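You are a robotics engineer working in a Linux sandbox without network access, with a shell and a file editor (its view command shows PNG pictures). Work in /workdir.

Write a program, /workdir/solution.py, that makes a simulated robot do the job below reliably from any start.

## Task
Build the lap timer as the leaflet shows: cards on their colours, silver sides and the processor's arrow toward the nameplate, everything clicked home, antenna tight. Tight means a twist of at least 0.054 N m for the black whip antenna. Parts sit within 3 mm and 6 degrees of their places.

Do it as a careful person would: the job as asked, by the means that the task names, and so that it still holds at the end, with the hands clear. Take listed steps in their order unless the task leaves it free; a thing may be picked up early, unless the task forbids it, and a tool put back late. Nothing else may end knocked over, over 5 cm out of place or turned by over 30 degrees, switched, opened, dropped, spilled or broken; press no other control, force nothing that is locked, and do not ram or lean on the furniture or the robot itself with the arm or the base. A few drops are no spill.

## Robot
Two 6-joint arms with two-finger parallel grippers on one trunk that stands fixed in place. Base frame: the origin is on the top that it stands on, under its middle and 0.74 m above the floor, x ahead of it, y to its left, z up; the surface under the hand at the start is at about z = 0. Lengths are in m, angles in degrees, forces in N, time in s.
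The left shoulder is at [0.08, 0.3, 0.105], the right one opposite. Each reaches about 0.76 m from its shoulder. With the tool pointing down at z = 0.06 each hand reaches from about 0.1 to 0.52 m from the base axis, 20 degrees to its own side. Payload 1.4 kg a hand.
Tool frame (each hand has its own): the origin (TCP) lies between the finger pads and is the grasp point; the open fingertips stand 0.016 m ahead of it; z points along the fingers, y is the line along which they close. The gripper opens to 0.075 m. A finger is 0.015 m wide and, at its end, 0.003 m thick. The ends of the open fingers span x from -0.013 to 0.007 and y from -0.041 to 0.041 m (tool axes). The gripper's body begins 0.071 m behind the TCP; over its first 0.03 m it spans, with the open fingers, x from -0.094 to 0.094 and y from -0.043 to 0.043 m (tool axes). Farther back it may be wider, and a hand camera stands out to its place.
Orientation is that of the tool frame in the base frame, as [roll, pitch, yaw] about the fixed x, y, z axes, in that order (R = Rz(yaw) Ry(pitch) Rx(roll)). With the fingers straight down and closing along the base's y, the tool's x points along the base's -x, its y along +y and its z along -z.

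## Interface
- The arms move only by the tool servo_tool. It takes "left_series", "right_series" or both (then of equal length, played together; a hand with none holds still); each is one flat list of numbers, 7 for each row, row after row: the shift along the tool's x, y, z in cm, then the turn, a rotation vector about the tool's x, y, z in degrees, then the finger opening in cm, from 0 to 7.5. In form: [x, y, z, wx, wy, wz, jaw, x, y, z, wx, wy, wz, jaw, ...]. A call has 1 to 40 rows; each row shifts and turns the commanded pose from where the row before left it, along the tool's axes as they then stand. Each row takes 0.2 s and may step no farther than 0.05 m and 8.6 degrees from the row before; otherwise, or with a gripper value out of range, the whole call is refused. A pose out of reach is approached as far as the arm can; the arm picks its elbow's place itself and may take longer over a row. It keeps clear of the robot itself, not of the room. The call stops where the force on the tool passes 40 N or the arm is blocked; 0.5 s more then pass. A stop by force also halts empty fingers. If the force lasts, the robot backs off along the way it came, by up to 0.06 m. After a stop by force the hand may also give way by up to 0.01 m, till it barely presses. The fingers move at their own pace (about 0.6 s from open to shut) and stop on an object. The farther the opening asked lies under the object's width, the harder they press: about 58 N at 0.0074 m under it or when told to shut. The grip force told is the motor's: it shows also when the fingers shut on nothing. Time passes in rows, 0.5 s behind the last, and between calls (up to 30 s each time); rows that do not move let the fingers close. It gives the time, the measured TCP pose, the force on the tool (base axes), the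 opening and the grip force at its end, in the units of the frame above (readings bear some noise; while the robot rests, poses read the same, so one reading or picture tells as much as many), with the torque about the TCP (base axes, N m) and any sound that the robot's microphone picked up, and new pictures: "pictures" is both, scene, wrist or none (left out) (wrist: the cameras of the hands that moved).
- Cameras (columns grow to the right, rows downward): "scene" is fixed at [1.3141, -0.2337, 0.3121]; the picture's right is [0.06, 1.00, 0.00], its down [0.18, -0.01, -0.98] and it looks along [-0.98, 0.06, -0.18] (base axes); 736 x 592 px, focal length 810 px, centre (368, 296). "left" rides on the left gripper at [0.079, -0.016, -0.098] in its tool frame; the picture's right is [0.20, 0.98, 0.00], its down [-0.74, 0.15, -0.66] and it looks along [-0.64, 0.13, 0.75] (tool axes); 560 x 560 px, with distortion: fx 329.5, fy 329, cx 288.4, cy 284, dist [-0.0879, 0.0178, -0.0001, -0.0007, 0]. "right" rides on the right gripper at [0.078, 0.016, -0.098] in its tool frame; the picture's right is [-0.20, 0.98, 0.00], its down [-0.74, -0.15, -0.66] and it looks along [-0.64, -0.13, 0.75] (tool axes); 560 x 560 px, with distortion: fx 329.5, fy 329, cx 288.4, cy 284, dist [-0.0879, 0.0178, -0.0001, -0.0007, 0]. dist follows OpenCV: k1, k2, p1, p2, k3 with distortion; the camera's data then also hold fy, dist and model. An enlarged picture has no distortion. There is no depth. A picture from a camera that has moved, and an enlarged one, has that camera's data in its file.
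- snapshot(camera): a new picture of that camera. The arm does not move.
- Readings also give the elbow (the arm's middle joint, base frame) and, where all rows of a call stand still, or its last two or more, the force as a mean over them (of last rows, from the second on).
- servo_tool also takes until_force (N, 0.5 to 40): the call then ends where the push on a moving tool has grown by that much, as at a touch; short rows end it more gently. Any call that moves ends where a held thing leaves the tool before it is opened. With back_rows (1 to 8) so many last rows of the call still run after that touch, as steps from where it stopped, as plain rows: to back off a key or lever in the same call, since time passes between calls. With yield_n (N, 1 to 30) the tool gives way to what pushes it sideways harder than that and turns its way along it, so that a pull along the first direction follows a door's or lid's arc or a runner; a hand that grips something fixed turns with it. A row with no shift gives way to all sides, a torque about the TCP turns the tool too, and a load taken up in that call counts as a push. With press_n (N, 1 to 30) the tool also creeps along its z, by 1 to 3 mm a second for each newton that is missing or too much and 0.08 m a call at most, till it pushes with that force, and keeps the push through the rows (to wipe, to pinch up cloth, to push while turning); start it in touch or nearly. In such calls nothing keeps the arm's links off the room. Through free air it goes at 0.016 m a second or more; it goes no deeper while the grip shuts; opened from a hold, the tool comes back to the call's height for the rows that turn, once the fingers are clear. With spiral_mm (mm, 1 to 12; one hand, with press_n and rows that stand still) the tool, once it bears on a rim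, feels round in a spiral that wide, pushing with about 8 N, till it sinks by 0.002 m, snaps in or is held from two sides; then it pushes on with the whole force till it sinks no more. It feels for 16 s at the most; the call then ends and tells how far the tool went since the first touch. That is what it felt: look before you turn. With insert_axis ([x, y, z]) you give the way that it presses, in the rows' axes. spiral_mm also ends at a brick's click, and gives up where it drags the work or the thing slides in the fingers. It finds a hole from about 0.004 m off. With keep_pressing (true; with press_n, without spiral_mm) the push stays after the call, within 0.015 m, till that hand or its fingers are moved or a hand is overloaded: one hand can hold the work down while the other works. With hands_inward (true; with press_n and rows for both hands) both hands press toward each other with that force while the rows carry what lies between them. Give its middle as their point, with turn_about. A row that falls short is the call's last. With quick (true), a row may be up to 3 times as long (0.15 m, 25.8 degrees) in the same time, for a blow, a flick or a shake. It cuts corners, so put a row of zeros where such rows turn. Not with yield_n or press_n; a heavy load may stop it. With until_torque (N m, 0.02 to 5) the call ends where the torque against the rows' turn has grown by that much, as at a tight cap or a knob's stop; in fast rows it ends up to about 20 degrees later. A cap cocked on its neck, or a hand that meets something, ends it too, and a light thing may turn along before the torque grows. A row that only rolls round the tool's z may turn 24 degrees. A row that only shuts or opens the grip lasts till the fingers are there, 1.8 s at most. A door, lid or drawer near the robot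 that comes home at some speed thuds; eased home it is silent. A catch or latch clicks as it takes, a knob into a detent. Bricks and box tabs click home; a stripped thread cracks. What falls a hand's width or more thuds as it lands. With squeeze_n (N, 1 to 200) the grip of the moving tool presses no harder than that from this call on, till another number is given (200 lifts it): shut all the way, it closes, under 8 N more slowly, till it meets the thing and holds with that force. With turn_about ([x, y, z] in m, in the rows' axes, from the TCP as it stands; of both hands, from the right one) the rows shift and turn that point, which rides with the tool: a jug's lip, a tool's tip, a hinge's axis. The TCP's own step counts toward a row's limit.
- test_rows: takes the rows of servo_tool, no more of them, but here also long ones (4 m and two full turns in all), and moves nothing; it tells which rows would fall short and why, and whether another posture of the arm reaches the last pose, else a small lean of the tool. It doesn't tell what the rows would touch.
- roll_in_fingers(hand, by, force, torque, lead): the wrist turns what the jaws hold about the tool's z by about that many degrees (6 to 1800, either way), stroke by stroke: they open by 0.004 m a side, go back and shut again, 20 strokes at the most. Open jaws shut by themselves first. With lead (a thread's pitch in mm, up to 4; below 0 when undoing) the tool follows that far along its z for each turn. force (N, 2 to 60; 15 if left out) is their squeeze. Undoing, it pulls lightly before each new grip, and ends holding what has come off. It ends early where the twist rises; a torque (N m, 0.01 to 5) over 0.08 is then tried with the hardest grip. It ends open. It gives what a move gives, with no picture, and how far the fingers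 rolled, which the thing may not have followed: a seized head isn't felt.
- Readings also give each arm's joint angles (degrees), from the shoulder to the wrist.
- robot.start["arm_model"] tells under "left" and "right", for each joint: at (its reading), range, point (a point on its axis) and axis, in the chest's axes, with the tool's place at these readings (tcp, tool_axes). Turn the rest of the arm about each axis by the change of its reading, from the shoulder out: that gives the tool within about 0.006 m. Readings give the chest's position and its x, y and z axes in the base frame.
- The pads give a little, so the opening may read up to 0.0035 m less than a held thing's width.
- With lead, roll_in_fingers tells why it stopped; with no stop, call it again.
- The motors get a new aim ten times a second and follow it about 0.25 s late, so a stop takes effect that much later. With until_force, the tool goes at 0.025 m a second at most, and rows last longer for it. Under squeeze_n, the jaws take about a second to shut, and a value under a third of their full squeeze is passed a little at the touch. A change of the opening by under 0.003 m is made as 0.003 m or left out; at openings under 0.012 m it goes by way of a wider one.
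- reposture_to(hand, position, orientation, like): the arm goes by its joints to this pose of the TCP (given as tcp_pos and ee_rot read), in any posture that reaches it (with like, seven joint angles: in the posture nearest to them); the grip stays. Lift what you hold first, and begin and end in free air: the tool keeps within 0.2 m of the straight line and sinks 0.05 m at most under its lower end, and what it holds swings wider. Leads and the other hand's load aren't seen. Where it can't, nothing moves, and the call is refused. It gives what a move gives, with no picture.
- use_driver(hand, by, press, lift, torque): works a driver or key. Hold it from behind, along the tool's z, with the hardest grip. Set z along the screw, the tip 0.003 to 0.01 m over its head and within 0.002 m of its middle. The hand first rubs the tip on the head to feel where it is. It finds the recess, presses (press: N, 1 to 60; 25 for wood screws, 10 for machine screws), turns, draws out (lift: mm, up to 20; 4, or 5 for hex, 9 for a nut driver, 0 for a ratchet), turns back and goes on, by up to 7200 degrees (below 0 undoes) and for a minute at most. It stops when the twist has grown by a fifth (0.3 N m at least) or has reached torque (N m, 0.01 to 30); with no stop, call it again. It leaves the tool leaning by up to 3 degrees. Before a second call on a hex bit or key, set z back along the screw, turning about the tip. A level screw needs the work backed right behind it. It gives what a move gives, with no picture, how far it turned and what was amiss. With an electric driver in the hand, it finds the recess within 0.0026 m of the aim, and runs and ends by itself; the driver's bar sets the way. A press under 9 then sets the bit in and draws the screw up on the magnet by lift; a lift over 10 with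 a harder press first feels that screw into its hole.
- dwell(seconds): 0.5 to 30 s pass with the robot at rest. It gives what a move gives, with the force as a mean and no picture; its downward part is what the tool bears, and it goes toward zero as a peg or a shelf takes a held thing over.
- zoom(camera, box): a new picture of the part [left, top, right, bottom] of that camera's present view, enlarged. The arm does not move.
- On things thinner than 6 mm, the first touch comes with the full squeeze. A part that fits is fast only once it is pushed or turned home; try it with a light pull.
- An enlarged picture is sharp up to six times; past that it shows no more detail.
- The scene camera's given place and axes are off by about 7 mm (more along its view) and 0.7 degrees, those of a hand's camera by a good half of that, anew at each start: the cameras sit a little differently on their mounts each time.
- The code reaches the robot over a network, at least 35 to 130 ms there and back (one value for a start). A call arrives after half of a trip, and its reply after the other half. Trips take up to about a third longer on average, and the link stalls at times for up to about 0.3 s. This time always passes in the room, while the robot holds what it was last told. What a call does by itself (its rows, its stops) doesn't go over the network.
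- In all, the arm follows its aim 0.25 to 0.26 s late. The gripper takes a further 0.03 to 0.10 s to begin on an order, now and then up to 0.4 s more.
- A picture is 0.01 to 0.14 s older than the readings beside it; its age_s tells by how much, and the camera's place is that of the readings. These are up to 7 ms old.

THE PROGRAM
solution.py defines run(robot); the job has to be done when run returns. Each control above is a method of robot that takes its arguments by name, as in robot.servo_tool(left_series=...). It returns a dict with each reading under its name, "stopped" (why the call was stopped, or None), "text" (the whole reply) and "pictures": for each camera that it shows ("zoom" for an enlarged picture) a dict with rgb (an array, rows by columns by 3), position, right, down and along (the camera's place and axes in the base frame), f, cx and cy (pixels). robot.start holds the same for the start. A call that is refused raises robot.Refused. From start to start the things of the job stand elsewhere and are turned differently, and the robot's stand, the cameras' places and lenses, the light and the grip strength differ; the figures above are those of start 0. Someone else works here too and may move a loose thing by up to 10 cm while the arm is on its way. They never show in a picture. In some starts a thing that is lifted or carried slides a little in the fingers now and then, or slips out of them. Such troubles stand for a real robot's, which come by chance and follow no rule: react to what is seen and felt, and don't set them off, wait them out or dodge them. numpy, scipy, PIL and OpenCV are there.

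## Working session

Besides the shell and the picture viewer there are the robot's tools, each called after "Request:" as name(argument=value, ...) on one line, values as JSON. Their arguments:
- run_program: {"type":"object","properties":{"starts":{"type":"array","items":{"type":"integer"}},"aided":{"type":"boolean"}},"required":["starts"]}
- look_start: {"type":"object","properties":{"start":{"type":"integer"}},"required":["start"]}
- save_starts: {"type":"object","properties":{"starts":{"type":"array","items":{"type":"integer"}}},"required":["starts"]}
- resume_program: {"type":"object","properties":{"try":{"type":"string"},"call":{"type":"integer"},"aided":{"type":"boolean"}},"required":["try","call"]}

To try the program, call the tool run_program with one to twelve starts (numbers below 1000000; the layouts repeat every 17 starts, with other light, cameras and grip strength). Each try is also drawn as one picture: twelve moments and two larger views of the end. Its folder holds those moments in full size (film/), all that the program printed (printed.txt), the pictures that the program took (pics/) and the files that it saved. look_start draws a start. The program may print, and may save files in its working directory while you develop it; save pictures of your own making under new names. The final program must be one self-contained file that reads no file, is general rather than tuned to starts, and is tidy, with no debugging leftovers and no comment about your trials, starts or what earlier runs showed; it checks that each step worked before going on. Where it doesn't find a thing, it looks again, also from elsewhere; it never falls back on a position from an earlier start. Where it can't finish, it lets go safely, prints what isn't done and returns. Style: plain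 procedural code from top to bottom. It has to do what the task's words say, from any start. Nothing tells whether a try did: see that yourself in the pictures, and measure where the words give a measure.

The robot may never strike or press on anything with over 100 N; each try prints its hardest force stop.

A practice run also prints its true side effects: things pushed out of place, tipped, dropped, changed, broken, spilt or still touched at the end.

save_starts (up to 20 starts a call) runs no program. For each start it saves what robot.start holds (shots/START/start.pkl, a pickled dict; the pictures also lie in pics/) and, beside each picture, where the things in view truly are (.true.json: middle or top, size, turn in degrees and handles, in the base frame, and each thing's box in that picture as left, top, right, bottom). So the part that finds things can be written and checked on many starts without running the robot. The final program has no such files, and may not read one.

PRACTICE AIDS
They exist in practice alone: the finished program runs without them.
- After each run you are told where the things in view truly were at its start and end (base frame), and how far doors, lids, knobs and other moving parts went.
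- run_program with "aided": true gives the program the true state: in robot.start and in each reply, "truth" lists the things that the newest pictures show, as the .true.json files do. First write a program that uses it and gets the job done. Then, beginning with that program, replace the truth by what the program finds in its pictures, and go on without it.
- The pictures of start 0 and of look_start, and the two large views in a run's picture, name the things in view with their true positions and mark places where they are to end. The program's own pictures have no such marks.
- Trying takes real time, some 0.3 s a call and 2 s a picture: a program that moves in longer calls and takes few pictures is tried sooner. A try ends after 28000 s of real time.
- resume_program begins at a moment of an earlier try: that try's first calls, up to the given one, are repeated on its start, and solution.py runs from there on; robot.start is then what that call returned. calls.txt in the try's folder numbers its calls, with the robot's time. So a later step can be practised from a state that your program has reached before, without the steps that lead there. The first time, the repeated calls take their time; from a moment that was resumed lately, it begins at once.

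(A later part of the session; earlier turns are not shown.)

```bash
cd /workdir; cat src/b_vision.py
```

```text
# --------------------------------------------------------------------------------------- seeing

HUES = {'red': (-2, 13, 0.22), 'orange': (19, 10, 0.3), 'yellow': (47, 14, 0.25), 'green': (130, 28, 0.17),
        'teal': (184, 16, 0.2), 'blue': (220, 15, 0.27), 'purple': (270, 24, 0.22)}  # hue, its leeway, saturation
GREYS = {'black': 0, 'dark': 0.5, 'grey': 2, 'white': 3, 'table': 3}
GOOD_FIT = 0.45


def camera_pose(shot):
    return untwist(twist(frame(shot['position'], np.transpose([shot['right'], shot['down'], shot['along']]))))


def table_colour(rgb):
    pixels = rgb[::4, ::4].reshape(-1, 3).astype(float)
    bright = pixels.mean(1)
    return np.median(pixels[(np.ptp(pixels, axis=1) < 0.3 * bright) & (bright > 0.7 * np.percentile(bright, 97))], 0)


def picture(w, points=None, margin=0.0):
    """A picture of some points with a margin around them, or of all in view, with a map for each colour.

    'shade' is the map of light once more, for edges of which either side may be the lighter one;
    'tint' is the faint blue-green of the clear cover.
    """
    lens = w.lens
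    size = lens['rgb'].shape[0]
    centre, half = np.full(2, size / 2), size / 2
    if points is not None:
        seen = apply(inv(tool_pose(w) @ w.mount), points)
        rays = np.clip(seen[:, :2] / np.maximum(seen[:, 2:], 0.02), -1.1, 1.1)
        r2 = (rays**2).sum(1, keepdims=True)
        pixels = rays * (1 + lens['dist'][0] * r2 + lens['dist'][1] * r2**2) * lens['f'] + (lens['cx'], lens['cy'])
        pixels = np.clip(pixels, 0, size)
        half = np.clip(np.ptp(pixels, axis=0).max() / 2 + 4 + margin / norm(seen.mean(0)) * lens['f'], size / 12, half)
        centre = np.clip((pixels.min(0) + pixels.max(0)) / 2, half, size - half)
    shot = w.robot.zoom(camera='right', box=[int(edge) for edge in (*(centre - half), *(centre + half))])['pictures']['zoom']
    w.reading = camera_pose(shot) @ inv(camera_pose(lens)) @ w.first_reading
    rgb = cv2.GaussianBlur((shot['rgb'] * w.white.mean() / w.white).astype(np.float32), (0, 0), 0.7)
    hue = cv2.cvtColor(rgb, cv2.COLOR_RGB2HSV)[..., 0]
    saturation = np.ptp(rgb, axis=2) / (rgb.max(2) + 20)
    maps = {name: np.clip((saturation - least) / 0.1 + 0.5, 0, 1)
            * np.clip((leeway - np.abs((hue - own + 180) % 360 - 180)) / 5 + 0.5, 0, 1)
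            for name, (own, leeway, least) in HUES.items()}
    maps['light'] = maps['shade'] = np.log((rgb.mean(2) + 10) / np.float32(w.white.mean() + 10))
    tint = np.log((rgb[..., 1] + rgb[..., 2] + 20) / (2 * rgb[..., 0] + 20))
    maps['tint'] = 25 * cv2.GaussianBlur(np.clip(tint, -0.04, 0.12), (0, 0), 1)
    return SimpleNamespace(rgb=rgb, maps=maps, f=shot['f'], centre=np.array([shot['cx'], shot['cy']]),
                           reading=w.reading, camera=tool_pose(w) @ w.mount,
                           hand=moved(inv(w.mount), hand_shape(w.reply['right_finger_gap'])))


def project(view, points):
    return points[..., :2] / points[..., 2:] * view.f + view.centre


def sight_lines(view, pixels):
    return np.c_[(pixels - view.centre) / view.f, np.ones(len(pixels))]


def sample(image, pixels):
    return cv2.remap(image, pixels.astype(np.float32), None, cv2.INTER_LINEAR, borderMode=cv2.BORDER_REPLICATE)


def cast(view, scene, pixels, see_through=None):
    """Which solid of a scene, given in the camera's frame, shows at each pixel (-1: none), and how far off."""
    rays = sight_lines(view, pixels)
    hit, depth = np.full(len(rays), -1), np.full(len(rays), np.inf)
    for index, s in enumerate(scene):
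        along = rays @ s.planes[:, :3].T
        crossing = -s.planes[:, 3] / np.where(along == 0, 1e-12, along)
        enter, leave = np.where(along < 0, crossing, 0).max(1), np.where(along >= 0, crossing, np.inf).min(1)
        nearer = (enter < leave) & (enter < depth) & (s.paint != see_through)
        hit[nearer], depth[nearer] = index, enter[nearer]
    return hit, depth


def backdrop(view, solids):
    """The hand and those of the solids that come into a picture, in the camera's frame."""
    edge = sight_lines(view, np.array([(0, 0), view.rgb.shape[1::-1]]))[:, :2]

    def in_view(p):
        return ((p[:, :2] > edge[0] * p[:, 2:]).any(0) & (p[:, :2] < edge[1] * p[:, 2:]).any(0)).all()

    return [s for s in view.hand + moved(inv(view.camera), solids) if in_view(s.points)]


def contrast(inside, outside):
    """The map in which the edge between two paints shows, and by what factor the step is to be taken."""
    if inside in ('clear', 'rim'):
        return 'tint', int(outside in GREYS)
    if inside in HUES and inside != outside:
        return inside, 1
    if outside in HUES and inside != outside:
        return outside, -1
    if inside in GREYS and outside in GREYS:
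        return 'light', 2 * np.sign(GREYS[inside] - GREYS[outside])
    return 'shade', 2 * (outside != 'hidden')


def outline(view, T, solids, others, step):
    """Points on the edges that a thing at T should show, with their pixels, normals and contrasts."""
    own = moved(inv(view.camera) @ T, solids)
    scene = own + others
    points, normals, owner = [np.zeros((0, 3))], [np.zeros((0, 2))], []
    for index, s in enumerate(own):
        if s.points[:, 2].min() < 0.02:
            continue
        pixels = project(view, s.points)
        a = cv2.convexHull(pixels.astype(np.float32), returnPoints=False)[:, 0]
        b = np.roll(a, -1)
        sides = pixels[b] - pixels[a]
        length = norm(sides, axis=1)
        ends = np.r_[0, np.cumsum(length)]
        at = np.arange(step / 2, ends[-1], step)
        k = np.searchsorted(ends, at) - 1
        t = (at - ends[k]) / length[k] * s.points[a[k], 2]
        t = (t / (t + (ends[k + 1] - at) / length[k] * s.points[b[k], 2]))[:, None]
        points.append(s.points[a[k]] * (1 - t) + s.points[b[k]] * t)
        normals.append(sides[k, ::-1] * (1, -1) / length[k, None])
        owner += [index] * len(k)
    points, normals, owner = np.vstack(points), np.vstack(normals), np.array(owner, int)
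    pixels = project(view, points)
    shown = ((pixels > 4) & (pixels < view.rgb.shape[0] - 5)).all(1)
    points, normals, owner, pixels = points[shown], normals[shown], owner[shown], pixels[shown]
    paints = np.array([s.paint for s in scene] + ['table'])
    (inner, inner_depth), (outer, outer_depth) = (cast(view, scene, pixels + d * normals, 'clear') for d in (-1.5, 2.5))
    behind_pane = cast(view, [s for s in scene if s.paint == 'clear'], pixels)[1] < points[:, 2] - 2 * MM
    depth = points[:, 2]
    contrasts = [contrast(a, b) for a, b in zip(paints[owner], paints[outer])]
    cues, factors = np.array([c for c, _ in contrasts], str), np.array([f for _, f in contrasts], float)
    keep = ((paints[inner] == paints[np.where(paints[owner] == 'clear', outer, owner)])
            & ((paints[outer] != paints[owner]) | (outer >= len(own))) & (factors != 0)
            & (outer_depth > depth * (1 - 6 / view.f) - MM)
            & (inner_depth > depth - np.where(inner == owner, 0.03, 2 * MM)))
    return SimpleNamespace(points=apply(inv(T) @ view.camera, points[keep]), pixels=pixels[keep], normals=normals[keep],
                           cues=cues[keep], factors=factors[keep], depth=depth[keep],
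                           faint=((cues == 'shade') | behind_pane | (cues == 'tint') & (outer >= 0))[keep])


def edge_offsets(view, edges, reach):
    """How far along its normal each edge truly lies, in pixels, and whether it shows at all."""
    steps = np.arange(-reach - 4, reach + 5)
    lines = edges.pixels[:, None] + edges.normals[:, None] * steps[:, None]
    profile = np.zeros(lines.shape[:2])
    for cue in set(edges.cues):
        these = edges.cues == cue
        profile[these] = sample(view.maps[cue], lines[these]) * edges.factors[these, None]
    drop = (profile[:, 2:-6] + profile[:, 3:-5] - profile[:, 5:-3] - profile[:, 6:-2]) / 2
    drop = np.where((edges.cues == 'shade')[:, None], np.abs(drop), drop)
    best = np.argmax(np.tanh(drop) * (1 - 0.4 * (steps[4:-4] / reach)**2), 1)
    every = np.arange(len(best))
    window = every[:, None], best[:, None] + np.arange(1, 8)
    rgb = sample(view.rgb, lines)[window]
    across = rgb[:, :1] - rgb[:, -1:]
    share = np.clip(((rgb - rgb[:, -1:]) * across).sum(2) / ((across**2).sum(2) + 1e-3), 0, 1)
    share = np.where((edges.cues == 'tint')[:, None], profile[window], share)
    slope = np.maximum(share[:, :-1] - share[:, 1:], 0)**2 + 1e-9
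    return best - reach + slope @ (np.arange(6) - 2.5) / slope.sum(1), drop[every, best] > 0.3


def slide(view, T, solids, others, span):
    """Shifts a thing across the picture, by up to span, to where its edges agree best; also tells how well."""
    edges = outline(view, T, solids, others, 9)
    if len(edges.points) < 8:
        return T, 0.0
    scale = np.median(edges.depth) / view.f
    stride = max(2, int(span / scale / 10))
    offsets = np.array(list(product(np.arange(-10, 11) * stride, repeat=2)))
    score = np.zeros(len(offsets))
    for cue in set(edges.cues) - {'shade'}:
        these = edges.cues == cue
        blurred = cv2.blur(view.maps[cue], (stride | 1, stride | 1))
        inner, outer = (sample(blurred, (edges.pixels[these] + d * edges.normals[these])[:, None] + offsets)
                        for d in (-stride, stride))
        score += np.tanh((inner - outer) * edges.factors[these, None]).sum(0)
    best = np.argmax(score * (1 - 0.1 * (offsets**2).sum(1) / (10 * stride)**2))
    return shift(*view.camera[:3, :2] @ offsets[best] * scale) @ T, score[best] / ((edges.cues != 'shade').sum() + 10)


def agreement(view, T, solids, others):
    """What share of the edges of a thing at T lie on edges in the picture; faint ones that don't show count less."""
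    edges = outline(view, T, solids, others, 5)
    if len(edges.points) < 12:
        return 0.0
    offsets, shown = edge_offsets(view, edges, 4)
    close = shown & (np.abs(offsets) < np.maximum(np.where(edges.cues == 'tint', 2.5, 1.5), 0.3 * MM * view.f / edges.depth))
    return close.sum() / (np.where(edges.faint & ~shown, 0.25, 1).sum() + 15)


def fit(view, T, solids, others, expected, leeway):
    """Moves a thing from T until its edges lie on those in the picture; also tells their agreement.

    The columns of leeway are the twists by which it may well differ from the expected pose.
    """
    prior = inv(leeway @ leeway.T + np.diag([1e-9] * 3 + [1e-3] * 3))
    for reach in (20, 9, 4):
        edges = outline(view, T, solids, others, 5)
        if len(edges.points) < 12:
            return T, 0.0
        offsets, shown = edge_offsets(view, edges, reach)
        if shown.sum() < 12:
            return T, 0.0
        points, normals = edges.points[shown], edges.normals[shown]
        goal = ((edges.pixels * edges.normals).sum(1) + offsets)[shown]
        for turn in range(6):
            relative = inv(view.camera) @ T
            seen = apply(relative, points)
            miss = goal - (project(view, seen) * normals).sum(1)
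            slope = np.c_[normals, -(normals * seen[:, :2]).sum(1) / seen[:, 2]] * view.f / seen[:, 2:] @ relative[:3, :3]
            slope = np.c_[slope, np.radians(np.cross(points, slope))]
            noise = max(0.6, 1.2 * np.median(np.abs(miss)), (reach - 4) * 0.6 * 0.7**turn)
            weighted = slope.T / (1 + (miss / noise)**2)**2 / (3 * noise)**2
            T = T @ untwist(np.linalg.solve(weighted @ slope + prior, weighted @ miss + prior @ twist(inv(T) @ expected)))
    return T, agreement(view, T, solids, others)


def leeway(w, name, T, doubt):
    """By what twists a thing may seem to differ from T: six for its own moves, then six for the arm's error."""
    at_tool = adjoint(inv(T) @ tool_pose(w))
    if w.carrier.get(name) == 'hand':
        return np.c_[at_tool * np.array([1, 0.5, 1, 300, 1500, 300]) * doubt, np.zeros((6, 6))]
    if name in FLAT:
        own = np.array([1, 1, 0, 0, 0, 400]) * doubt
    elif w.carrier.get(name) in FLAT:
        own = np.array([0.25, 0.25, 1, 600, 600, 600]) * doubt
    else:
        tip = min(doubt * (300 if name == 'cover' else 1000), 12)
        own = np.array([doubt, doubt, doubt / 2, tip, tip, min(doubt * 1000, 12)])
    arm = np.array([6 * MM] * 3 + [1.5] * 3) * w.drift
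    if name not in LARGE:
        own[3:], arm[3:] = np.hypot(own[3:], arm[3:]), 0
    return np.c_[adjoint(frame((0, 0, 0), T[:3, :3].T)) * own, at_tool * arm]


def resting(name, T, turn):
    """The poses in which a part at T would lie flat on the table, turning by less than so many degrees."""
    poses = [level(T @ inv(lie)) @ lie for lie in PARTS[name].lies if slant(T @ inv(lie)) < turn]
    return [grounded(name, shift(*middle(name, T) - middle(name, flat)) @ flat) for flat in poses]


def settled(w, name, T):
    """A part's pose, put right onto the table where nothing is under it, and flat where it is nearly so."""
    down = next(iter(resting(name, T, 3)), grounded(name, T))
    free = clearance(specks(apply(down, grid(SHAPES[name], 0.02))), surroundings(w, name), MM) > -2 * MM
    return down if free else T


def register(w, name, expected, seen, leeways):
    """Takes in a sighting: shares the surprise between the thing's place and the arm's error."""
    carrier = w.carrier.get(name, 'table')
    if carrier == 'hand':
        assign(w, name, carrier, seen)
        return
    shares = np.linalg.pinv(leeways) @ twist(inv(expected) @ seen)
    T = seen @ untwist(-leeways[:, 6:] @ shares[6:])
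    if carrier == 'table':
        T = level(T) if name in FLAT else settled(w, name, T)
    change = T @ inv(seen) if name in LARGE else shift(*middle(name, T) - middle(name, seen))
    link = unrolled(w.reading)
    w.error = inv(link) @ change @ tool_pose(w) @ inv(w.reading) @ link
    w.drift = 0.15 if name in FLAT else max(0.15, 0.6 * w.drift)
    assign(w, name, carrier, T)


def stray(w, name, doubt):
    """How far from where it is believed a thing may show."""
    if w.carrier[name] == 'hand':
        return 2.5 * doubt
    return 2.5 * doubt + w.drift * (0.012 + 0.05 * norm((pose_of(w, name) - tool_pose(w))[:3, 3]))


def variants(w, view, name):
    """A thing's believed pose, and others from which to try a fit: nearer and farther, or tipped."""
    T = pose_of(w, name)
    if name in FLAT or w.carrier[name] in FLAT and name != 'antenna':
        return shift(*np.outer(view.camera[:3, 2], (0, -7, 7, -14, 14)) * MM) @ T
    if w.carrier[name] == 'hand':
        pivot, turns = tool_pose(w) @ shift(z=0.01), spin(Y, (0, -12, 12, -25, 25, -45, 45))
    else:
        angles = (-4, 4) if name == 'cover' else (-18, 18)
        pivot, turns = level(T) @ shift(z=T[2, 3]), np.r_[[np.eye(4)], spin(X, angles), spin(Y, angles)]
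    return pivot @ turns @ inv(pivot) @ T


def measure(w, view, name, doubt):
    """Measures a thing that should be within about `doubt` of where it is believed; tells whether it is there."""
    def fit_near(start, expected, leeways, bonus):
        start, _ = slide(view, start, solids, others, stray(w, name, doubt))
        seen, quality = fit(view, start, solids, others, expected, leeways)
        results.append((seen, quality + bonus))

    view.camera = tool_pose(w) @ w.mount
    T, solids = pose_of(w, name), assembly(w, name)
    others, leeways = backdrop(view, surroundings(w, name)), leeway(w, name, T, doubt)
    results = [fit(view, T, solids, others, T, leeways)]
    if w.carrier[name] == 'hand':  # it counts as having slipped only where that fits clearly better
        results.append((T, agreement(view, T, solids, others) + 0.06))
    if results[0][1] < 0.75:
        fit_near(T, T, leeways, 0)
    if w.carrier[name] == 'table' and name == 'processor':  # it rocks on its connector
        for start in resting(name, T, 30):
            fit_near(start, start, leeways, 0.02)
    for start in variants(w, view, name):
        if max(quality for _, quality in results) < 0.65:
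            fit_near(start, start, 4 * leeways, -0.1)
    seen, quality = max(results, key=lambda result: result[1])
    if quality >= GOOD_FIT:
        register(w, name, T, seen, leeways)
    return quality >= GOOD_FIT


def look(w, name, doubt=1 * MM, focus=None):
    """Measures a thing in a new picture of it, or of some points on it."""
    points = apply(pose_of(w, name), corners(assembly(w, name)) if focus is None else focus)
    return measure(w, picture(w, points, stray(w, name, doubt)), name, doubt)


def attitudes(name):
    """All ways in which a thing may stand or lie on the table."""
    lies = [np.eye(4)]
    if name in PARTS:
        lies += [lie for lie in PARTS[name].lies if slant(lie) > 1]
    if name == 'processor':
        lies += [*spin(X, (-45, -20, 20, 45)), *spin(Y, (-48, 48))]
    if name == 'cover':
        lies += [*spin(X, (-20, 20)), *spin(Y, (-20, 20))]
    yaws = np.arange(0, 180 if name == 'cover' else 360, 10 if name in FLAT else 15)
    return grounded(name, (spin(Z, yaws)[:, None] @ np.array(lies)).reshape(-1, 4, 4))


def spots(view, mark, others):
    """Sight lines to the blobs that could be a certain solid on the table, the likeliest first."""
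    mask = view.maps[mark.paint] > 0.5 if mark.paint in HUES else view.maps['light'] < -0.7
    count, _, stats, middles = cv2.connectedComponentsWithStats(cv2.morphologyEx(
        mask.astype(np.uint8), cv2.MORPH_CLOSE, np.ones((5, 5), np.uint8)))
    hit, behind = cast(view, others, middles[1:])
    rays = sight_lines(view, middles[1:]) @ view.camera[:3, :3].T
    depth = (mark.points[:, 2].mean() - view.camera[2, 3]) / np.minimum(rays[:, 2], -1e-3)
    size = np.sqrt(stats[1:, cv2.CC_STAT_AREA] / np.prod(np.sort(np.ptp(mark.points, axis=0))[1:])) * depth / view.f
    reach = norm((view.camera[:3, 3] + rays * depth[:, None] - SHOULDER)[:, :2], axis=1)
    likely = (size > 0.25) & (size < 1.7) & (reach < 0.95) & (stats[1:, cv2.CC_STAT_AREA] > 12)
    likely &= (depth < behind + 0.05) & ~np.isin(np.array([s.paint for s in others] + ['table'])[hit], ['hidden', mark.paint])
    return rays[likely][np.argsort(np.abs(size[likely] - 0.8))][:4]


def find(w, name, overview):
    """Looks for a thing anywhere in the present view; tells whether it has been found."""
    solids, known = assembly(w, name), surroundings(w, name)
    mark = next((s for s in solids if s.paint in HUES), solids[0])
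    poses = attitudes(name)
    marks = apply(poses, mark.points).mean(1)
    for ray in spots(overview, mark, backdrop(overview, known)):
        eye = overview.camera[:3, 3]
        offsets = eye + ray * ((marks[:, 2:] - eye[2]) / ray[2]) - marks
        guesses = shift(*offsets.T) @ poses
        view = picture(w, apply(guesses, corners(solids)).reshape(-1, 3), 0.01)
        others = backdrop(view, known)
        trials = sorted((slide(view, T, solids, others, 0.02) for T in guesses), key=lambda trial: -trial[1])
        results = []
        for T, _ in trials[:4]:
            T = level(T) if name in FLAT else T
            leeways = leeway(w, name, T, 0.025)
            results.append((T, leeways, *fit(view, T, solids, others, T, leeways)))
        T, leeways, seen, quality = max(results, key=lambda result: result[3])
        unhidden, whole = (len(outline(view, seen, solids, scene, 9).points) for scene in (others, []))
        if quality * min(1, 1.5 * unhidden / (whole + 1)) > GOOD_FIT + 0.1:
            w.carrier[name] = 'table'
            register(w, name, T, seen, leeways)
            return True
    return False
```

```bash
cd /workdir; cat src/c_motion.py src/d_plan.py
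```

```text
# --------------------------------------------------------------------------------------- moving

RISES = np.array([(0, -up - near, near, 0, 0, 0) for up, near in
                  ((0, 0), (6, 0), (13, 0), (24, 0), (4, 12), (13, 12), (6, 28), (20, 28))])


def carried(w):
    return next(iter(riders(w, 'hand')), None)


def send(w, rows, **options):
    """Plays rows; raises where the arm runs into something or the fingers lose what they hold."""
    for first in range(0, len(rows), 40):
        w.reply = w.robot.servo_tool(right_series=np.round(rows[first:first + 40], 4).ravel().tolist(), **options)
        move, w.reading = twist(inv(w.reading) @ read_pose(w.reply)), read_pose(w.reply)
        w.clicked |= 'snap' in w.reply.get('heard', '')
        w.drift = max(w.drift, min(1, w.drift + 4 * norm(move[:3]) + norm(move[3:]) / 60))
        if w.width and w.reply['right_finger_gap'] < 0.6 * w.width:
            name, w.width = carried(w), 0
            if name:
                assign(w, name, 'table', level(pose_of(w, name)))
                w.lost.add(name)
            raise RuntimeError('the fingers have lost their hold')
        if w.reply['stopped'] and not options:
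            raise RuntimeError(w.reply['stopped'])


def rows_along(w, path, step):
    """The rows that take the tool along some true poses, in steps of at most this length."""
    readings, rows = corrected(np.array(path), inv(w.error)), []
    for a, b in zip(readings, readings[1:]):
        move = twist(inv(a) @ b)
        count = 1 + int(max(norm(move[:3]) / step, norm(move[3:]) / min(8.3, 400 * step)))
        marks = [untwist(move * i / count) for i in range(count + 1)]
        rows += [[*twist(inv(c) @ d) * (100, 100, 100, 1, 1, 1), 100 * w.jaw] for c, d in zip(marks, marks[1:])]
    return rows


def line(w, T, step=0.012):
    send(w, rows_along(w, [tool_pose(w), T, T], step))


def stand_still(w, count, **options):
    send(w, [[0, 0, 0, 0, 0, 0, 100 * w.jaw]] * count, **options)


def set_jaw(w, opening):
    w.jaw = min(opening, 0.075)
    stand_still(w, 1)


def arm_balls(w, q):
    """Forearm, hand and load as balls, at the joint angles q."""
    tool = tool_at(q)
    balls = [forearm_balls(q), hand_balls(tool, w.jaw)]
    if carried(w):
        balls.append(placed(tool @ w.local[carried(w)], specks(grid(SHAPES[carried(w)], 0.03))))
    return np.concatenate(balls, -2)


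def travel(w, T):
    """Goes to a pose through free air, rising and drawing in on the way as far as the things around ask."""
    start, goal = joints(tool_pose(w)), joints(T)
    routes = np.array([(start, start + a, goal + b, goal) for a in RISES for b in RISES])
    marks = np.r_[np.arange(0, 1, 1 / 6), np.arange(1, 2, 1 / 18), np.linspace(2, 3, 7)]
    blend = np.maximum(0, 1 - np.abs(marks[:, None] - np.arange(4)))
    balls = arm_balls(w, blend @ routes)
    gaps = np.minimum(clearance(balls, surroundings(w, carried(w)), 0.04), headroom(balls))
    lengths = norm(np.diff(balls[..., :3], axis=1), axis=-1).max(-1)
    toll = 1 + 60 * (1 - gaps / 0.04)**2 + 500 * (gaps < 0.005)
    best = np.argmin((lengths * (toll[:, 1:] + toll[:, :-1])).sum(1))
    if gaps[best, 6:].min() < min(0, gaps[best, 0]) - 4 * MM:
        raise RuntimeError('there is no free way for the hand')
    for a, b in zip(routes[best], routes[best, 1:]):
        if np.abs(b - a).max() > 0.5:
            a = joints(tool_pose(w))
            path = tool_at(np.linspace(a, b, 2 + int(np.abs(b - a).max() / (4 if carried(w) else 6))))
            send(w, rows_along(w, path, 0.03 if carried(w) else 0.045))
    line(w, T)


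def lower(w, T):
    """Sinks gently to a pose or onto what is in the way, and takes back the depth that the arm could not follow."""
    line(w, T, 0.003)
    line(w, shift(z=max(0, tool_pose(w)[2, 3] - T[2, 3])) @ tool_pose(w), 0.005)


def let_go(w):
    """Opens the fingers a little and draws them back."""
    w.width = 0
    set_jaw(w, max(w.jaw, w.reply['right_finger_gap'] + 0.014 * (w.jaw == 0)))
    line(w, within_reach(tool_pose(w) @ shift(z=-0.018)), 0.008)
    line(w, within_reach(shift(z=0.012) @ tool_pose(w) @ shift(z=-0.012)))


# ------------------------------------------------------------------------------------ searching

LOOKOUTS = np.array([shift(*SHOULDER[:2]) @ spin(Z, bearing) @ shift(out, 0, up) @ downward(0, lean)
                     for out, up, lean, bearings in ((0.2, 0.18, 14, (-25, 15, 50, 80)), (0.3, 0.27, 33, (70, 40, 10, -25)),
                                                     (0.25, 0.23, 22, (-45, -5, 30, 62)), (0.36, 0.3, 45, (55, 25, -5)),
                                                     (0.16, 0.16, 3, (-20, 20, 60)))
                     for bearing in bearings])
CELL, MAP_CORNER, MAP_SIZE = 0.005, np.array([-0.1, -0.8]), (220, 260)


def calibrate(w):
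    """Finds how the camera sits on the hand, from where it sees the open fingers against the bare table."""
    w.jaw, best, mount = 0.075, 0, w.mount
    for T in LOOKOUTS[[1, 2, 3, 0]]:
        travel(w, T)
        tool, fingers = tool_pose(w), hand_shape(w.reply['right_finger_gap'])
        tips = [SimpleNamespace(points=s.points, planes=s.planes, paint='black') for s in fingers[:4]]
        view = picture(w, apply(tool, corners(tips)), 0.015)
        for depth in np.arange(-12, 13, 4) * MM:
            start, _ = slide(view, shift(*view.camera[:3, 2] * depth) @ tool, tips, view.hand[4:], 0.01)
            seen, quality = fit(view, start, tips, view.hand[4:], tool, np.diag([4 * MM] * 3 + [0.3] * 3))
            if quality > best:
                best, mount = quality, inv(seen) @ tool @ w.mount
        if best > 0.7:
            break
    w.mount = mount


def in_sight(w, name):
    seen = middle(name, inv(tool_pose(w) @ w.mount) @ pose_of(w, name))
    across, down = seen[:2] / max(seen[2], 1e-3)
    return abs(across) < 0.8 and -0.8 < down < min(0.4, abs(across) - 0.15)


def look_around(w):
    """Measures the large things in sight anew, and looks for those that are missing."""
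    for name in FLAT[::-1]:
        if name not in w.lost and in_sight(w, name):
            look(w, name, 4 * MM)
    view = picture(w)
    for name in [name for name in SHAPES if name in w.lost]:
        view.camera = tool_pose(w) @ w.mount
        if find(w, name, view):
            w.lost.remove(name)
    return view


def search(w):
    """Looks for what is missing, first from near where it last was, then from everywhere else."""
    if not carried(w):
        w.jaw = 0
    w.error, w.drift = w.usual_error, max(w.drift, 1)
    last = next((pose_of(w, name) for name in w.lost if name in w.carrier), tool_pose(w))
    aims = apply(LOOKOUTS, np.array([(-0.04, 0, 0.19)]))[:, 0]
    for T in LOOKOUTS[np.argsort(norm(aims[:, :2] - last[:2, 3], axis=1))]:
        travel(w, T)
        look_around(w)
        if not w.lost:
            return
    raise LookupError('cannot find the ' + ', the '.join(sorted(w.lost)))


def cells(points):
    return np.clip(np.round((points[..., :2] - MAP_CORNER) / CELL), 0, np.array(MAP_SIZE) - 1).astype(np.int32)


def room_map(solids, blocked):
    """For each cell of the table, the distance to the nearest solid or blocked cell; negative within them."""
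    taken = blocked.astype(np.uint8)
    for s in solids:
        cv2.fillConvexPoly(taken, cv2.convexHull(cells(s.points)[:, ::-1].copy()), 1)
    return CELL * (ndimage.distance_transform_edt(taken == 0) - ndimage.distance_transform_edt(taken))


def room(distances, poses, name):
    """How far a thing at each of these poses keeps from everything in a room map."""
    points = grid(SHAPES[name], 0.025)
    if name == 'base':
        points = points[points[:, 2] == 0]
    index = cells(apply(poses, points))
    return distances[index[..., 0], index[..., 1]].min(-1)


def survey(w):
    """Finds all things, and marks where the table ends or something unknown lies on it."""
    w.jaw, views = 0, []
    for T in LOOKOUTS[:8]:
        travel(w, T)
        views.append(look_around(w))
    w.usual_error = w.error
    if w.lost:
        search(w)
    points = np.c_[np.indices(MAP_SIZE).reshape(2, -1).T * CELL + MAP_CORNER, np.zeros(np.prod(MAP_SIZE))]
    bare = np.zeros(len(points), bool)
    for view in views:
        view.camera = corrected(view.reading, w.error) @ w.mount
        seen = apply(inv(view.camera), points)
        pixels = project(view, seen)
        inside = np.flatnonzero((seen[:, 2] > 0.05) & ((pixels > 0) & (pixels < len(view.rgb) - 1)).all(1))
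        inside = inside[cast(view, backdrop(view, surroundings(w)), pixels[inside])[0] < 0]
        column, row = pixels[inside].astype(int).T
        bare[inside] |= view.maps['light'][row, column] > -0.5
    apart = room_map(surroundings(w), np.zeros(MAP_SIZE)) > 0.02
    w.blocked = ndimage.binary_opening(~bare.reshape(MAP_SIZE) & apart, np.ones((4, 4)))


def inspect(w, name):
    """Measures a thing, after what carries it; raises if it is not there."""
    on_table = w.carrier[name] == 'table'
    if w.carrier[name] in FLAT:
        inspect(w, w.carrier[name])
    if not look(w, name, 5 * MM if on_table else 1.5 * MM) and not look(w, name, 15 * MM if on_table else 6 * MM):
        w.lost.add(name)
        raise RuntimeError(f'the {name} is not where it was')


# ------------------------------------------------------------------------------------- planning

FAIR_EASE = 0.55


def lean_of(T):
    return 180 - slant(T)


def straightness(name, tools):
    """From 0 to 1, how well each grasp serves to put a part in.

    The wrist is soft, so a push runs along the line from the wrist to the part: that line should be upright.
    """
    if name == 'antenna':  # it is only stood on its stud with this grasp
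        return np.interp(lean_of(tools), (10, 54, 58), (1, 0.6, 0))
    return np.interp(lean_of(tools @ spin(Y, 12.5)), (5, 13, 20, 23), (1, 0.85, 0.3, 0))


def rate(w, name, poses, tools, openings, host='table', rise=0.0):
    """Scores from 0 (impossible) to 1 for holding a thing at some poses with some grasps, and raising it from there."""
    T = poses @ tools
    reading = corrected(T, inv(w.error))
    score = np.clip(np.minimum(slack(reading) - 4, slack(shift(z=rise) @ reading)) / 8, 0, 1) * (lean_of(T) < 75)
    viable = score > 0
    openings = np.broadcast_to(np.minimum(openings, 0.075), score.shape)[viable]
    approach = [T[viable] @ shift(z=-back) for back in (0, 0.02, 0.045)]
    balls = np.concatenate([forearm_balls(joints(approach[-1])), *(hand_balls(at, openings) for at in approach)], -2)
    near = np.minimum(headroom(balls), clearance(balls, surroundings(w, name), 0.005))
    far = clearance(balls, surroundings(w, name, host), 0.02)
    score[viable] *= np.clip(np.minimum((near - 0.5 * MM) / 0.004, far / 0.02), 0, 1)
    return score * (1 - lean_of(T) / 150)


def varied(w, scores):
    """Shuffles scores the more, the more often the present part has given trouble, so that other ways get tried."""
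    return scores * w.random.uniform(size=scores.shape[-1])**(max(0, w.troubles - 1) / 4)


def fits_around(w, name, tools, openings):
    """Which grasps keep the open fingers clear of the thing itself."""
    return clearance(hand_balls(tools, np.minimum(openings, 0.075)), assembly(w, name), 0.005) > MM


def taking_scores(w, name):
    """How well each grasp takes a part from where it is."""
    p = PARTS[name]
    return (rate(w, name, pose_of(w, name), p.grasps, p.widths + p.spare, w.carrier[name], 0.012)
            * fits_around(w, name, p.grasps, p.widths + p.spare) * p.merits)


def seating_scores(w, name, tools, widths):
    """How well each grasp puts a part into the base, for each way in which it may sit there."""
    p = PARTS[name]
    seats = (pose_of(w, 'base') @ p.seats)[:, None]
    scores = rate(w, name, seats, tools, widths + 0.014, 'base', 0.045 if name == 'cover' else 0.015)
    return scores * straightness(name, tools)


def loose_parts(w):
    return [name for name in riders(w, 'table') if name in PARTS]


def stops(w, name):
    """Free places on the table where a part could be set down for a new grip, and how roomy each is."""
    count, rests = 6000, PARTS[name].rests
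    out = w.random.uniform(0.2, 0.6, count)
    poses = (shift(*SHOULDER[:2]) @ spin(Z, w.random.uniform(-40, 70, count)) @ shift(out)
             @ spin(Z, w.random.uniform(0, 360, count)) @ rests[w.random.integers(len(rests), size=count)])
    poses = grounded(name, poses)
    space = room(room_map(surroundings(w, name) + w.lane, w.blocked), poses, name)
    scores = np.interp(space, (0.012, 0.05, 0.08), (0, 0.8, 1)) * np.clip(1 - 2 * (out - 0.4), 0, 1)
    for other in set(loose_parts(w)) - {name}:
        scores *= np.interp(norm((poses - pose_of(w, other))[:, :2, 3], axis=1), (0.08, 0.18), (0.3, 1))
    best = np.argsort(-scores, kind='stable')[:200]
    return poses[best], scores[best]


def plan_move(w, name, to_base):
    """Chooses a grasp on a part, and where to take it: into the base, or to a stop on the way there.

    Returns the grasp, the part's width in it, the thing that is to carry the part, and its pose on that.
    """
    p = PARTS[name]
    if carried(w):
        tools, widths, merits = np.r_[p.grasps, [inv(w.local[name])]], np.r_[p.widths, w.width], np.r_[p.merits, 0]
        taking = np.arange(len(tools)) == len(p.grasps)
    else:
        tools, widths, merits, taking = p.grasps, p.widths, p.merits, varied(w, taking_scores(w, name))
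    goals, scores = [('base', seat) for seat in p.seats], seating_scores(w, name, tools, widths) * to_base
    if (scores * taking).max() < 0.35 * taking.max():
        poses, space = stops(w, name)
        goals += [('table', T) for T in poses]
        at_stop = rate(w, name, poses[:, None], tools, widths + p.spare, rise=0.012) * space[:, None]
        if name in STANDS:
            stand, x, z = STANDS[name]
            slots = shift(x * MM, 0, z * MM) @ spin(Z, (0, 180))
            goals += [(stand, T) for T in slots]
            at_stop = np.r_[at_stop, rate(w, name, pose_of(w, stand) @ slots[:, None], tools, widths + p.spare, stand, 0.015)]
        regrip = at_stop * fits_around(w, name, tools, widths + p.spare) * merits
        worth = np.maximum(scores.max(0), 0.01 * straightness(name, tools))
        for _ in range(3):
            onward = at_stop * 0.5 * (regrip * worth).max(1, keepdims=True)
            worth = np.maximum(worth, onward.max(0))
        scores = np.r_[scores, onward]
    goal, grasp = np.unravel_index(np.argmax(scores * taking), scores.shape)
    if not scores[goal, grasp] * taking[grasp] > 0:
        raise RuntimeError(f'no way to move the {name}')
    return tools[grasp], widths[grasp], *goals[goal]


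def screwing_poses(base):
    """The tool's poses along one stroke that turns the antenna."""
    hold = base @ PARTS['antenna'].seats[0] @ shift(z=0.067)
    return shift(*hold[:3, 3]) @ downward(polar(hold)[1]) @ spin(Z, np.arange(-96, 97, 8))


def without(w, *names):
    """A copy of what is known, to try things out in, with some parts left out."""
    carrier = {name: carrier for name, carrier in w.carrier.items() if name not in names}
    return SimpleNamespace(**{**vars(w), 'carrier': carrier, 'local': dict(w.local)})


def hindrance(w, name):
    """The loose part that keeps the hand from taking this one, if there is any."""
    score = taking_scores(w, name).max()
    for other in loose_parts(w):
        if other != name and score < 0.3 and taking_scores(without(w, other), name).max() > 2 * score + 0.1:
            return other
    return None


def offers(w, names):
    """For the parts to be put in, the scores of the grasps by which they can be taken off their stands."""
    trial, taking = without(w, *loose_parts(w), carried(w)), {}
    for name in names:
        taking[name] = np.zeros(len(PARTS[name].grasps))
        if w.carrier[name] in ('card stand', 'parts stand'):
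            taking[name] = taking_scores(trial, name) * np.maximum(0, 1 - lean_of(PARTS[name].grasps) / 60)
            del trial.carrier[name]
    return taking


def ease_of_work(w, taking, base):
    """From 0 to 1, how well the hardest of the parts on offer could be put in with the base at this pose."""
    trial, ease = without(w, *loose_parts(w), carried(w)), 1
    trial.local['base'] = base
    for name in taking:
        p = PARTS[name]
        scores = seating_scores(trial, name, p.grasps, p.widths).max(0)
        trial.carrier[name], trial.local[name] = 'base', p.seats[0]
        ease = min(ease, scores.max())
        if taking[name].max() > 0:
            ease = min(ease, (scores * taking[name]).max() / taking[name].max())
        if name == 'antenna':
            ease = min(ease, rate(trial, name, np.eye(4), screwing_poses(base), 0.04, 'base').min())
        if ease < 0.1:
            break
    return ease


def plan_slide(w, names):
    """The cheapest way for the base over the table to a place where the parts named can be put in."""
    start = pose_of(w, 'base')
    shape = (41, 41, 24)
    i, j, k = np.indices(shape).reshape(3, -1)
    first = np.ravel_multi_index((28, 24, 0), shape)
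    poses = shift(0.02 * (i - i[first]), 0.02 * (j - j[first])) @ start @ spin(Z, 15 * k)
    firm = room(room_map(surroundings(w, 'base', *loose_parts(w)), w.blocked), poses, 'base')
    toll = 1 + 30 * np.clip(1 - firm / 0.035, 0, 1)**2 + 1000 * (firm < 0.008) + 200 * np.maximum(0, polar(poses)[0] - 0.52)
    for name in loose_parts(w):
        toll += 8 * (room(room_map(moved(pose_of(w, name), SHAPES[name]), np.zeros(MAP_SIZE)), poses, 'base') < 0.025)
    graph = sparse.csr_matrix((len(poses), len(poses)))
    for di, dj, dk in ((1, 0, 0), (0, 1, 0), (1, 1, 0), (1, -1, 0), (0, 0, 1)):
        here = np.flatnonzero((i + di < shape[0]) & (j + dj < shape[1]) & (j + dj >= 0))
        there = np.ravel_multi_index((i[here] + di, j[here] + dj, k[here] + dk), shape, mode='wrap')
        graph += sparse.csr_matrix((0.01 * norm([di, dj, 1.5 * dk]) * (toll[here] + toll[there]), (here, there)), graph.shape)
    cost, previous = dijkstra(graph, directed=False, indices=first, return_predecessors=True)
    cost += 0.05 * toll
    for name in names:
        out, bearing = polar(poses @ PARTS[name].seats[0])
        cost += np.where((out > 0.2) & (out < (0.35 if name in ('cover', 'antenna') else 0.39)) & (bearing > -35), 0, np.inf)
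    taking, node, least = offers(w, names), None, np.inf
    for candidate in np.argsort(cost)[:300]:
        if cost[candidate] >= least:
            break
        ease = ease_of_work(w, taking, poses[candidate])
        total = cost[candidate] + 3 * max(0, 0.85 - ease) + 10 * max(0, 0.5 - ease)
        if ease > 0.1 and total < least:
            node, least, w.ease = candidate, total, min(ease, FAIR_EASE)
    if node is None:
        w.ease = 0
        raise RuntimeError('no place for the base within reach')
    nodes = [node]
    while nodes[-1] != first:
        nodes.append(previous[nodes[-1]])
    return poses[nodes[::-1]]


def slide_merits(w, path):
    """The merit of each grasp on the base for sliding it up to each pose of a path."""
    pinches = specks((BASE_GRASPS @ shift(z=0.012))[:, :3, 3])
    usable = clearance(pinches[:, None], assembly(w, 'base'), 0.01) < MM
    usable &= fits_around(w, 'base', BASE_GRASPS, BASE_WIDTHS + 0.016)
    scores = np.minimum.accumulate(rate(w, 'base', path[:, None], BASE_GRASPS, BASE_WIDTHS + 0.016) * usable)
    return np.arange(len(path))[:, None] * scores**0.7 * (1 - 4 * norm(pinches[:, :2], axis=1))
```

```bash
cd /workdir; cat src/e_steps.py
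```

```text
# ---------------------------------------------------------------------------------------- steps

def around(T, radius):
    """The corners of a level square about a pose."""
    return T[:3, 3] + radius * np.array(list(product((-1, 1), (-1, 1), (0,))))


def close_in(w, name, grasp, width, focus=None):
    """Centres the open fingers on a thing by sight, and shuts them."""
    lag = np.zeros(3)
    for lenience in np.linspace(1, 2.5, 7):
        line(w, pose_of(w, name) @ grasp, 0.008)
        lag += (pose_of(w, name) @ grasp - tool_pose(w))[:3, 3]
        if norm(lag) > 0.016:
            raise RuntimeError(f'something keeps the fingers from the {name}')
        if not look(w, name, focus=focus):
            inspect(w, name)
        miss = np.abs(twist(inv(pose_of(w, name) @ grasp) @ tool_pose(w)))
        if (miss < lenience * np.array([1.5 * MM, 0.8 * MM, 1.5 * MM, 2, 2, 2])).all():
            break
    else:
        raise RuntimeError(f'cannot centre the fingers on the {name}')
    set_jaw(w, 0)
    if not width - 0.004 < w.reply['right_finger_gap'] < width + 0.003:
        raise RuntimeError(f'the fingers have not closed on the {name} as they should')
    w.width = width


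def grip(w, name, grasp, width, spare):
    w.jaw = min(width + spare, 0.075)
    travel(w, within_reach(pose_of(w, name) @ grasp @ shift(z=-0.045)))
    inspect(w, name)
    if not rate(w, name, pose_of(w, name), grasp[None], w.jaw, w.carrier[name])[0] > 0:
        raise RuntimeError(f'the {name} needs another grasp')
    line(w, within_reach(pose_of(w, name) @ grasp @ shift(z=-0.022)))
    focus = around(grasp @ shift(z=0.012), 0.04) if name == 'base' else None
    if not look(w, name, focus=focus):
        inspect(w, name)
    close_in(w, name, grasp, width, focus)


def measure_load(w):
    """Measures how the carried part sits in the fingers."""
    if not any(look(w, carried(w), doubt) for doubt in (1.5 * MM, 5 * MM, 12 * MM)):
        raise RuntimeError(f'cannot see how the {carried(w)} sits in the fingers')


def lift(w, name):
    T = pose_of(w, name)
    assign(w, name, 'hand', T)
    line(w, within_reach(shift(z=0.016) @ tool_pose(w)), 0.004)
    line(w, within_reach(shift(z=0.04 if name == 'cover' and T[2, 3] > 0.01 else 0.015) @ tool_pose(w)), 0.008)
    measure_load(w)


def press_home(w, name):
    """Pushes the carried part into its socket, harder and harder and at last with a wiggle, until it clicks."""
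    down = (-tool_pose(w)[2, :3]).round(3).tolist()
    circle = np.r_[[(0, 0)], spin(Z, np.arange(0, 360, 52))[:, :2, 0], [(0, 0)]]
    for force, wiggle in ((4, 0), (10, 0), (16, 0), (22, 0), (26, 2), (29, 3), (30, 4), (30, 4)):
        if not w.clicked and not w.reply['stopped']:
            send(w, rows_along(w, shift(*circle.T * wiggle * MM) @ tool_pose(w), 0.01), press_n=force, insert_axis=down)
    stand_still(w, 8, press_n=1, insert_axis=down)
    if not w.clicked:
        raise RuntimeError(f'the {name} has not clicked')
    w.fast.add(name)


def put(w, name, host, seat):
    """Sets the carried part down on the table or on a stand, or puts it into the base."""
    def hand_for(height):
        return shift(z=height) @ pose_of(w, host) @ seat @ inv(w.local[name])

    def offset():
        sight = np.r_[apply(pose_of(w, host), around(seat, 0.09 if name == 'cover' else 0.04)),
                      apply(pose_of(w, name), corners(SHAPES[name]))]
        view = picture(w, sight, 0.005)
        if not measure(w, view, host, 1 * MM):
            inspect(w, host)
        if not measure(w, view, name, 1.5 * MM):
            measure_load(w)
        return np.abs(twist(inv(pose_of(w, host) @ seat) @ pose_of(w, name)))

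    travel(w, within_reach(hand_for(0.03 if host == 'table' else 0.057)))
    if host == 'table':
        measure_load(w)
        line(w, hand_for(0.01), 0.006)
        lower(w, hand_for(-0.008))
    else:
        inspect(w, host)
        measure_load(w)
        if slack(hand_for(0)) < 2:
            raise RuntimeError(f'the {name} cannot go in with this grasp')
        entry = PARTS[name].entry + 0.003 * (host != 'base')
        heights = (0.035, *(entry + np.array([10, 5, 4, 3, 3, 3, 3, 3, 3, 3]) * MM))
        for height, lenience in zip(heights, np.linspace(0.6, 2.6, len(heights))):
            line(w, within_reach(hand_for(height)), 0.008)
            miss = offset()
            if miss[:2].max() < lenience * 0.5 * MM and miss[Z] < entry + 0.006 and miss[3:].max() < lenience * 1.3:
                break
        else:
            raise RuntimeError(f'cannot line the {name} up')
        if host == 'base' and name != 'antenna':
            w.clicked = False
            line(w, hand_for(entry - 0.004), 0.003)
            if not w.clicked and offset()[:2].max() > 3 * MM:
                raise RuntimeError(f'the {name} has missed the mouth of its socket')
            press_home(w, name)
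        else:
            lower(w, hand_for(-0.001 if host == 'base' else -0.003))
            if offset()[Z] > 0.65 * PARTS[name].entry:
                raise RuntimeError(f'the {name} has not gone in')
    w.carrier[name], w.local[name] = host, seat
    let_go(w)
    if name not in w.fast:
        inspect(w, name)


def pull_cover(w):
    """Draws the cover nearer with the shut fingertips on its top, where it is too far off for a grip."""
    def touch():
        cover = pose_of(w, 'cover')
        outward = shift(*cover[:2, 3], 0.051) @ spin(Z, polar(cover)[1])
        options = np.array([outward @ shift(-near) @ downward(0, lean) @ spin(Z, roll) @ shift(z=-0.016)
                            for near in np.arange(0.018, 0.06, 0.004) for lean in range(56, 75, 3) for roll in (90, -90)])
        tips = apply(inv(cover) @ options, np.array([(0, 0, 0.016)]))[:, 0]
        balls = hand_balls(shift(z=0.007) @ options, 0)
        free = (np.abs(tips[:, :2]) < (0.068, 0.037)).all(1) & (np.abs(tips[:, :2]) > (0.039, 0.018)).any(1)
        free &= (clearance(balls, surroundings(w), 0.01) > MM) & (headroom(balls) > 0.008)
        best = np.argmax(np.where(free, np.minimum(slack(options), 6), -90))
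        if not free[best] or slack(options[best]) < -11:
            raise RuntimeError('the cover is out of reach')
        return options[best]

    def pressing(T):
        q, tip = joints(T), shift(z=0.016)
        lever = (tool_at(q + 0.01 * np.eye(6)) @ tip - tool_at(q) @ tip)[:, 2, 3] / np.radians(0.01)
        return tool_at(q - np.degrees(4.0 * lever / (80, 80, 80, 8, 8, 8)))

    w.jaw = 0
    travel(w, shift(z=0.025) @ touch() @ shift(z=-0.03))
    inspect(w, 'cover')
    line(w, shift(z=0.014) @ touch())
    inspect(w, 'cover')
    start, out = touch(), polar(pose_of(w, 'cover'))[0]
    line(w, shift(z=0.006) @ start, 0.005)
    inward = spin(Z, polar(start)[1]) @ (-0.06, 0, 0, 0)
    path = shift(*np.linspace((0, 0, 0), inward[:3], 7).T) @ start
    send(w, rows_along(w, [tool_pose(w), *map(pressing, path), path[-1], shift(z=0.03) @ path[-1]], 0.006))
    assign(w, 'cover', 'table', shift(*0.7 * inward[:3]) @ pose_of(w, 'cover'))
    if not look(w, 'cover', 0.02):
        inspect(w, 'cover')
    if polar(pose_of(w, 'cover'))[0] > out - 0.006:
        raise RuntimeError('the cover has not come nearer')


def move_part(w, name, to_base):
    """Takes a part one stage farther: into the base or, where that is not possible yet, to a better place."""
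    if not carried(w):
        if hindrance(w, name):
            name, to_base = hindrance(w, name), False
        steep = lean_of(PARTS[name].grasps) < 62 + 5 * w.troubles
        if name == 'cover' and polar(pose_of(w, name))[0] > 0.58 and taking_scores(w, name)[steep].max() < 0.2:
            pull_cover(w)
            return
        grasp, width, _, _ = plan_move(w, name, to_base)
        grip(w, name, grasp, width, PARTS[name].spare)
        lift(w, name)
    put(w, name, *plan_move(w, name, to_base)[2:])


def slide_base(w, path):
    """Slides the base along as much of a path as one grip on it allows."""
    merit = varied(w, slide_merits(w, path))
    last, best = np.unravel_index(np.argmax(merit), merit.shape)
    if not merit[last, best] > 0:
        raise RuntimeError('no grip on the base lets it be slid')
    grasp = BASE_GRASPS[best]
    grip(w, 'base', grasp, BASE_WIDTHS[best], 0.016)
    if norm((pose_of(w, 'base') - path[0])[:3, 3]) > 0.025:
        raise RuntimeError('the base has been moved')
    hold = inv(pose_of(w, 'base')) @ tool_pose(w)
    commanded = tool_pose(w)
    try:
        for T in [*path[1:last + 1], path[last]]:
            commanded = commanded @ inv(tool_pose(w)) @ T @ hold
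            line(w, T @ hold, 0.008)
    finally:
        assign(w, 'base', 'table', level(tool_pose(w) @ inv(hold)))
    send(w, rows_along(w, [commanded, tool_pose(w)], 0.008))
    let_go(w)
    if not look(w, 'base', 0.015):
        inspect(w, 'base')


def bring_base(w, names):
    """One move toward having the base where the hand can work on it from above: clears its way, or slides it."""
    path = plan_slide(w, names)
    if len(path) == 1:
        return
    w.lane = [s for T in path for s in moved(T, [block((0, 0), (210, 100), (0, 15), 'hidden')])]
    if not slide_merits(w, path).max() > 0:
        w.lane += moved(path[0], [cone((0, 0), (280, 280), (0, 15), 'hidden')])
    lane = room_map(w.lane, np.zeros(MAP_SIZE))
    in_way = [name for name in loose_parts(w) if room(lane, pose_of(w, name), name) < 0.012]
    if in_way:
        move_part(w, min(in_way, key=lambda name: polar(pose_of(w, name))[0]), False)
    else:
        slide_base(w, path)


def from_seat(w, name, seat):
    return np.abs(twist(inv(pose_of(w, 'base') @ seat) @ pose_of(w, name)))


def nearest_seat(w, name):
    return min(PARTS[name].seats, key=lambda seat: norm(from_seat(w, name, seat)[3:]))


def is_seated(w, name, sideways, height, angle):
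    """Whether a part is believed to be that near to sitting home."""
    miss = from_seat(w, name, nearest_seat(w, name))
    return norm(miss[:2]) < sideways and miss[Z] < height and miss[3:5 if name == 'antenna' else 6].max() < angle


def sits_home(w, name):
    """Tells by sight whether a part sits in its place."""
    seat = w.local[name] = nearest_seat(w, name)
    inspect(w, 'base')
    home = look(w, name, 1.5 * MM) and is_seated(w, name, 2.5 * MM, 2 * MM, 5)
    w.local[name] = seat
    return home


def confirm(w, name):
    """Makes sure by sight that a part that has clicked is home, if need be from another side."""
    if not sits_home(w, name):
        T = shift(z=0.1) @ pose_of(w, name)
        travel(w, within_reach(shift(*T[:3, 3]) @ downward(polar(T)[1] + w.random.uniform(-100, 100))))
        raise RuntimeError(f'the {name} does not look to be home')


def screw_home(w):
    """Turns the antenna stroke by stroke until it twice refuses to go on."""
    w.jaw = 0.04
    assign(w, 'antenna', 'base', pose_of(w, 'antenna'))
    travel(w, within_reach(shift(z=0.05) @ screwing_poses(pose_of(w, 'base'))[0]))
    inspect(w, 'antenna')
    w.local['antenna'] = shift(z=1.5 * MM) @ nearest_seat(w, 'antenna')
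    sight = np.r_[around(w.local['antenna'], 0.045), apply(w.local['antenna'], corners(SHAPES['antenna']))]
    stalls = 0
    for stroke in range(14):
        base = pose_of(w, 'base')
        close_in(w, 'base', inv(base) @ screwing_poses(base)[0], PARTS['antenna'].widths[0], sight)
        poses = screwing_poses(pose_of(w, 'base'))
        send(w, rows_along(w, tool_pose(w) @ inv(poses[0]) @ poses, 0.03), until_torque=0.15)
        stalls = stalls + 1 if w.reply['stopped'] else 0
        w.width = 0
        set_jaw(w, 0.04)
        if stalls == 2:
            break
        rolled = (heading(poses[0]) - heading(tool_pose(w)) + 20) % 360 - 20
        send(w, rows_along(w, [tool_pose(w), *poses[:max(1, int(rolled / 8))][::-1]], 0.03))
    line(w, within_reach(shift(z=0.06) @ tool_pose(w)))
    if stalls < 2:
        raise RuntimeError('the antenna has not come tight')
    w.fast.add('antenna')


def back_off(w):
    """Gets the hand free after a step has gone wrong."""
    try:
        if tool_pose(w)[2, 3] > 0.15:
            return
        if carried(w):
            line(w, within_reach(shift(z=0.02) @ tool_pose(w)), 0.006)
        else:
            let_go(w)
    except (RuntimeError, w.robot.Refused) as trouble:
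        print('while backing off:', trouble)


def install(w, names):
    """Gets the first of the parts named home, one move at a time, as things then stand; tells whether it is."""
    name, w.troubles = names[0], 0
    for _ in range(40):
        w.lane = w.lane if carried(w) else []
        try:
            if w.lost:
                search(w)
            elif carried(w):
                move_part(w, carried(w), carried(w) == name and not w.lane and w.troubles % 3 < 2)
            elif name in w.fast:
                confirm(w, name)
                return True
            elif ease_of_work(w, offers(w, names), pose_of(w, 'base')) < w.ease * (0.4 if riders(w, 'base') else 0.75):
                bring_base(w, names)
            elif name == 'antenna' and is_seated(w, name, 4 * MM, 0.01, 15):
                screw_home(w)
            else:
                move_part(w, name, True)
        except (RuntimeError, w.robot.Refused) as trouble:
            print(f'{name}: {trouble}')
            back_off(w)
            w.troubles += 1
            if w.troubles == 12:
                break
            if w.troubles % 4 == 0 and not carried(w):
                w.lost |= {name, w.carrier[name]} - w.fast - {'table'}
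                w.ease = FAIR_EASE
    return False


def withdraw(w):
    """Sets down whatever is still in the fingers and takes the hand away from the work."""
    for attempt in range(5):
        try:
            if carried(w) and attempt < 2:
                move_part(w, carried(w), False)
            elif carried(w):
                send(w, rows_along(w, [tool_pose(w), shift(z=-tool_pose(w)[2, 3]) @ tool_pose(w)], 0.005), until_force=8)
                assign(w, carried(w), 'table', pose_of(w, carried(w)))
                let_go(w)
            travel(w, LOOKOUTS[0])
            return
        except (RuntimeError, w.robot.Refused) as trouble:
            print('while withdrawing:', trouble)
            back_off(w)


def run(robot):
    lens = robot.start['pictures']['right']
    w = SimpleNamespace(
        robot=robot, reply=robot.start, random=np.random.default_rng(0), lens=lens, white=table_colour(lens['rgb']),
        reading=read_pose(robot.start), first_reading=read_pose(robot.start), clicked=False,
        mount=inv(read_pose(robot.start)) @ camera_pose(lens),  # the camera's pose on the tool
        error=np.eye(4), usual_error=np.eye(4), drift=2.0,  # the error of the arm's readings, and how unsure that is
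        jaw=0.075, width=0,  # the opening asked of the fingers, and the width of what they hold
        carrier={name: stand for name, (stand, _, _) in STANDS.items()},  # what each thing rests on
        local={name: shift(x * MM, 0, z * MM) for name, (_, x, z) in STANDS.items()},  # and its pose on that
        lost=set(SHAPES) - set(STANDS), fast=set(), blocked=np.zeros(MAP_SIZE), lane=[], ease=FAIR_EASE, troubles=0)
    remaining = list(PARTS)
    try:
        calibrate(w)
        survey(w)
        while remaining and install(w, remaining):
            print(f'The {remaining.pop(0)} is home.')
    except (LookupError, RuntimeError, robot.Refused) as trouble:
        print(trouble)
    withdraw(w)
    print('Not done: ' + ', '.join(remaining) if remaining else 'The lap timer is built.')
```

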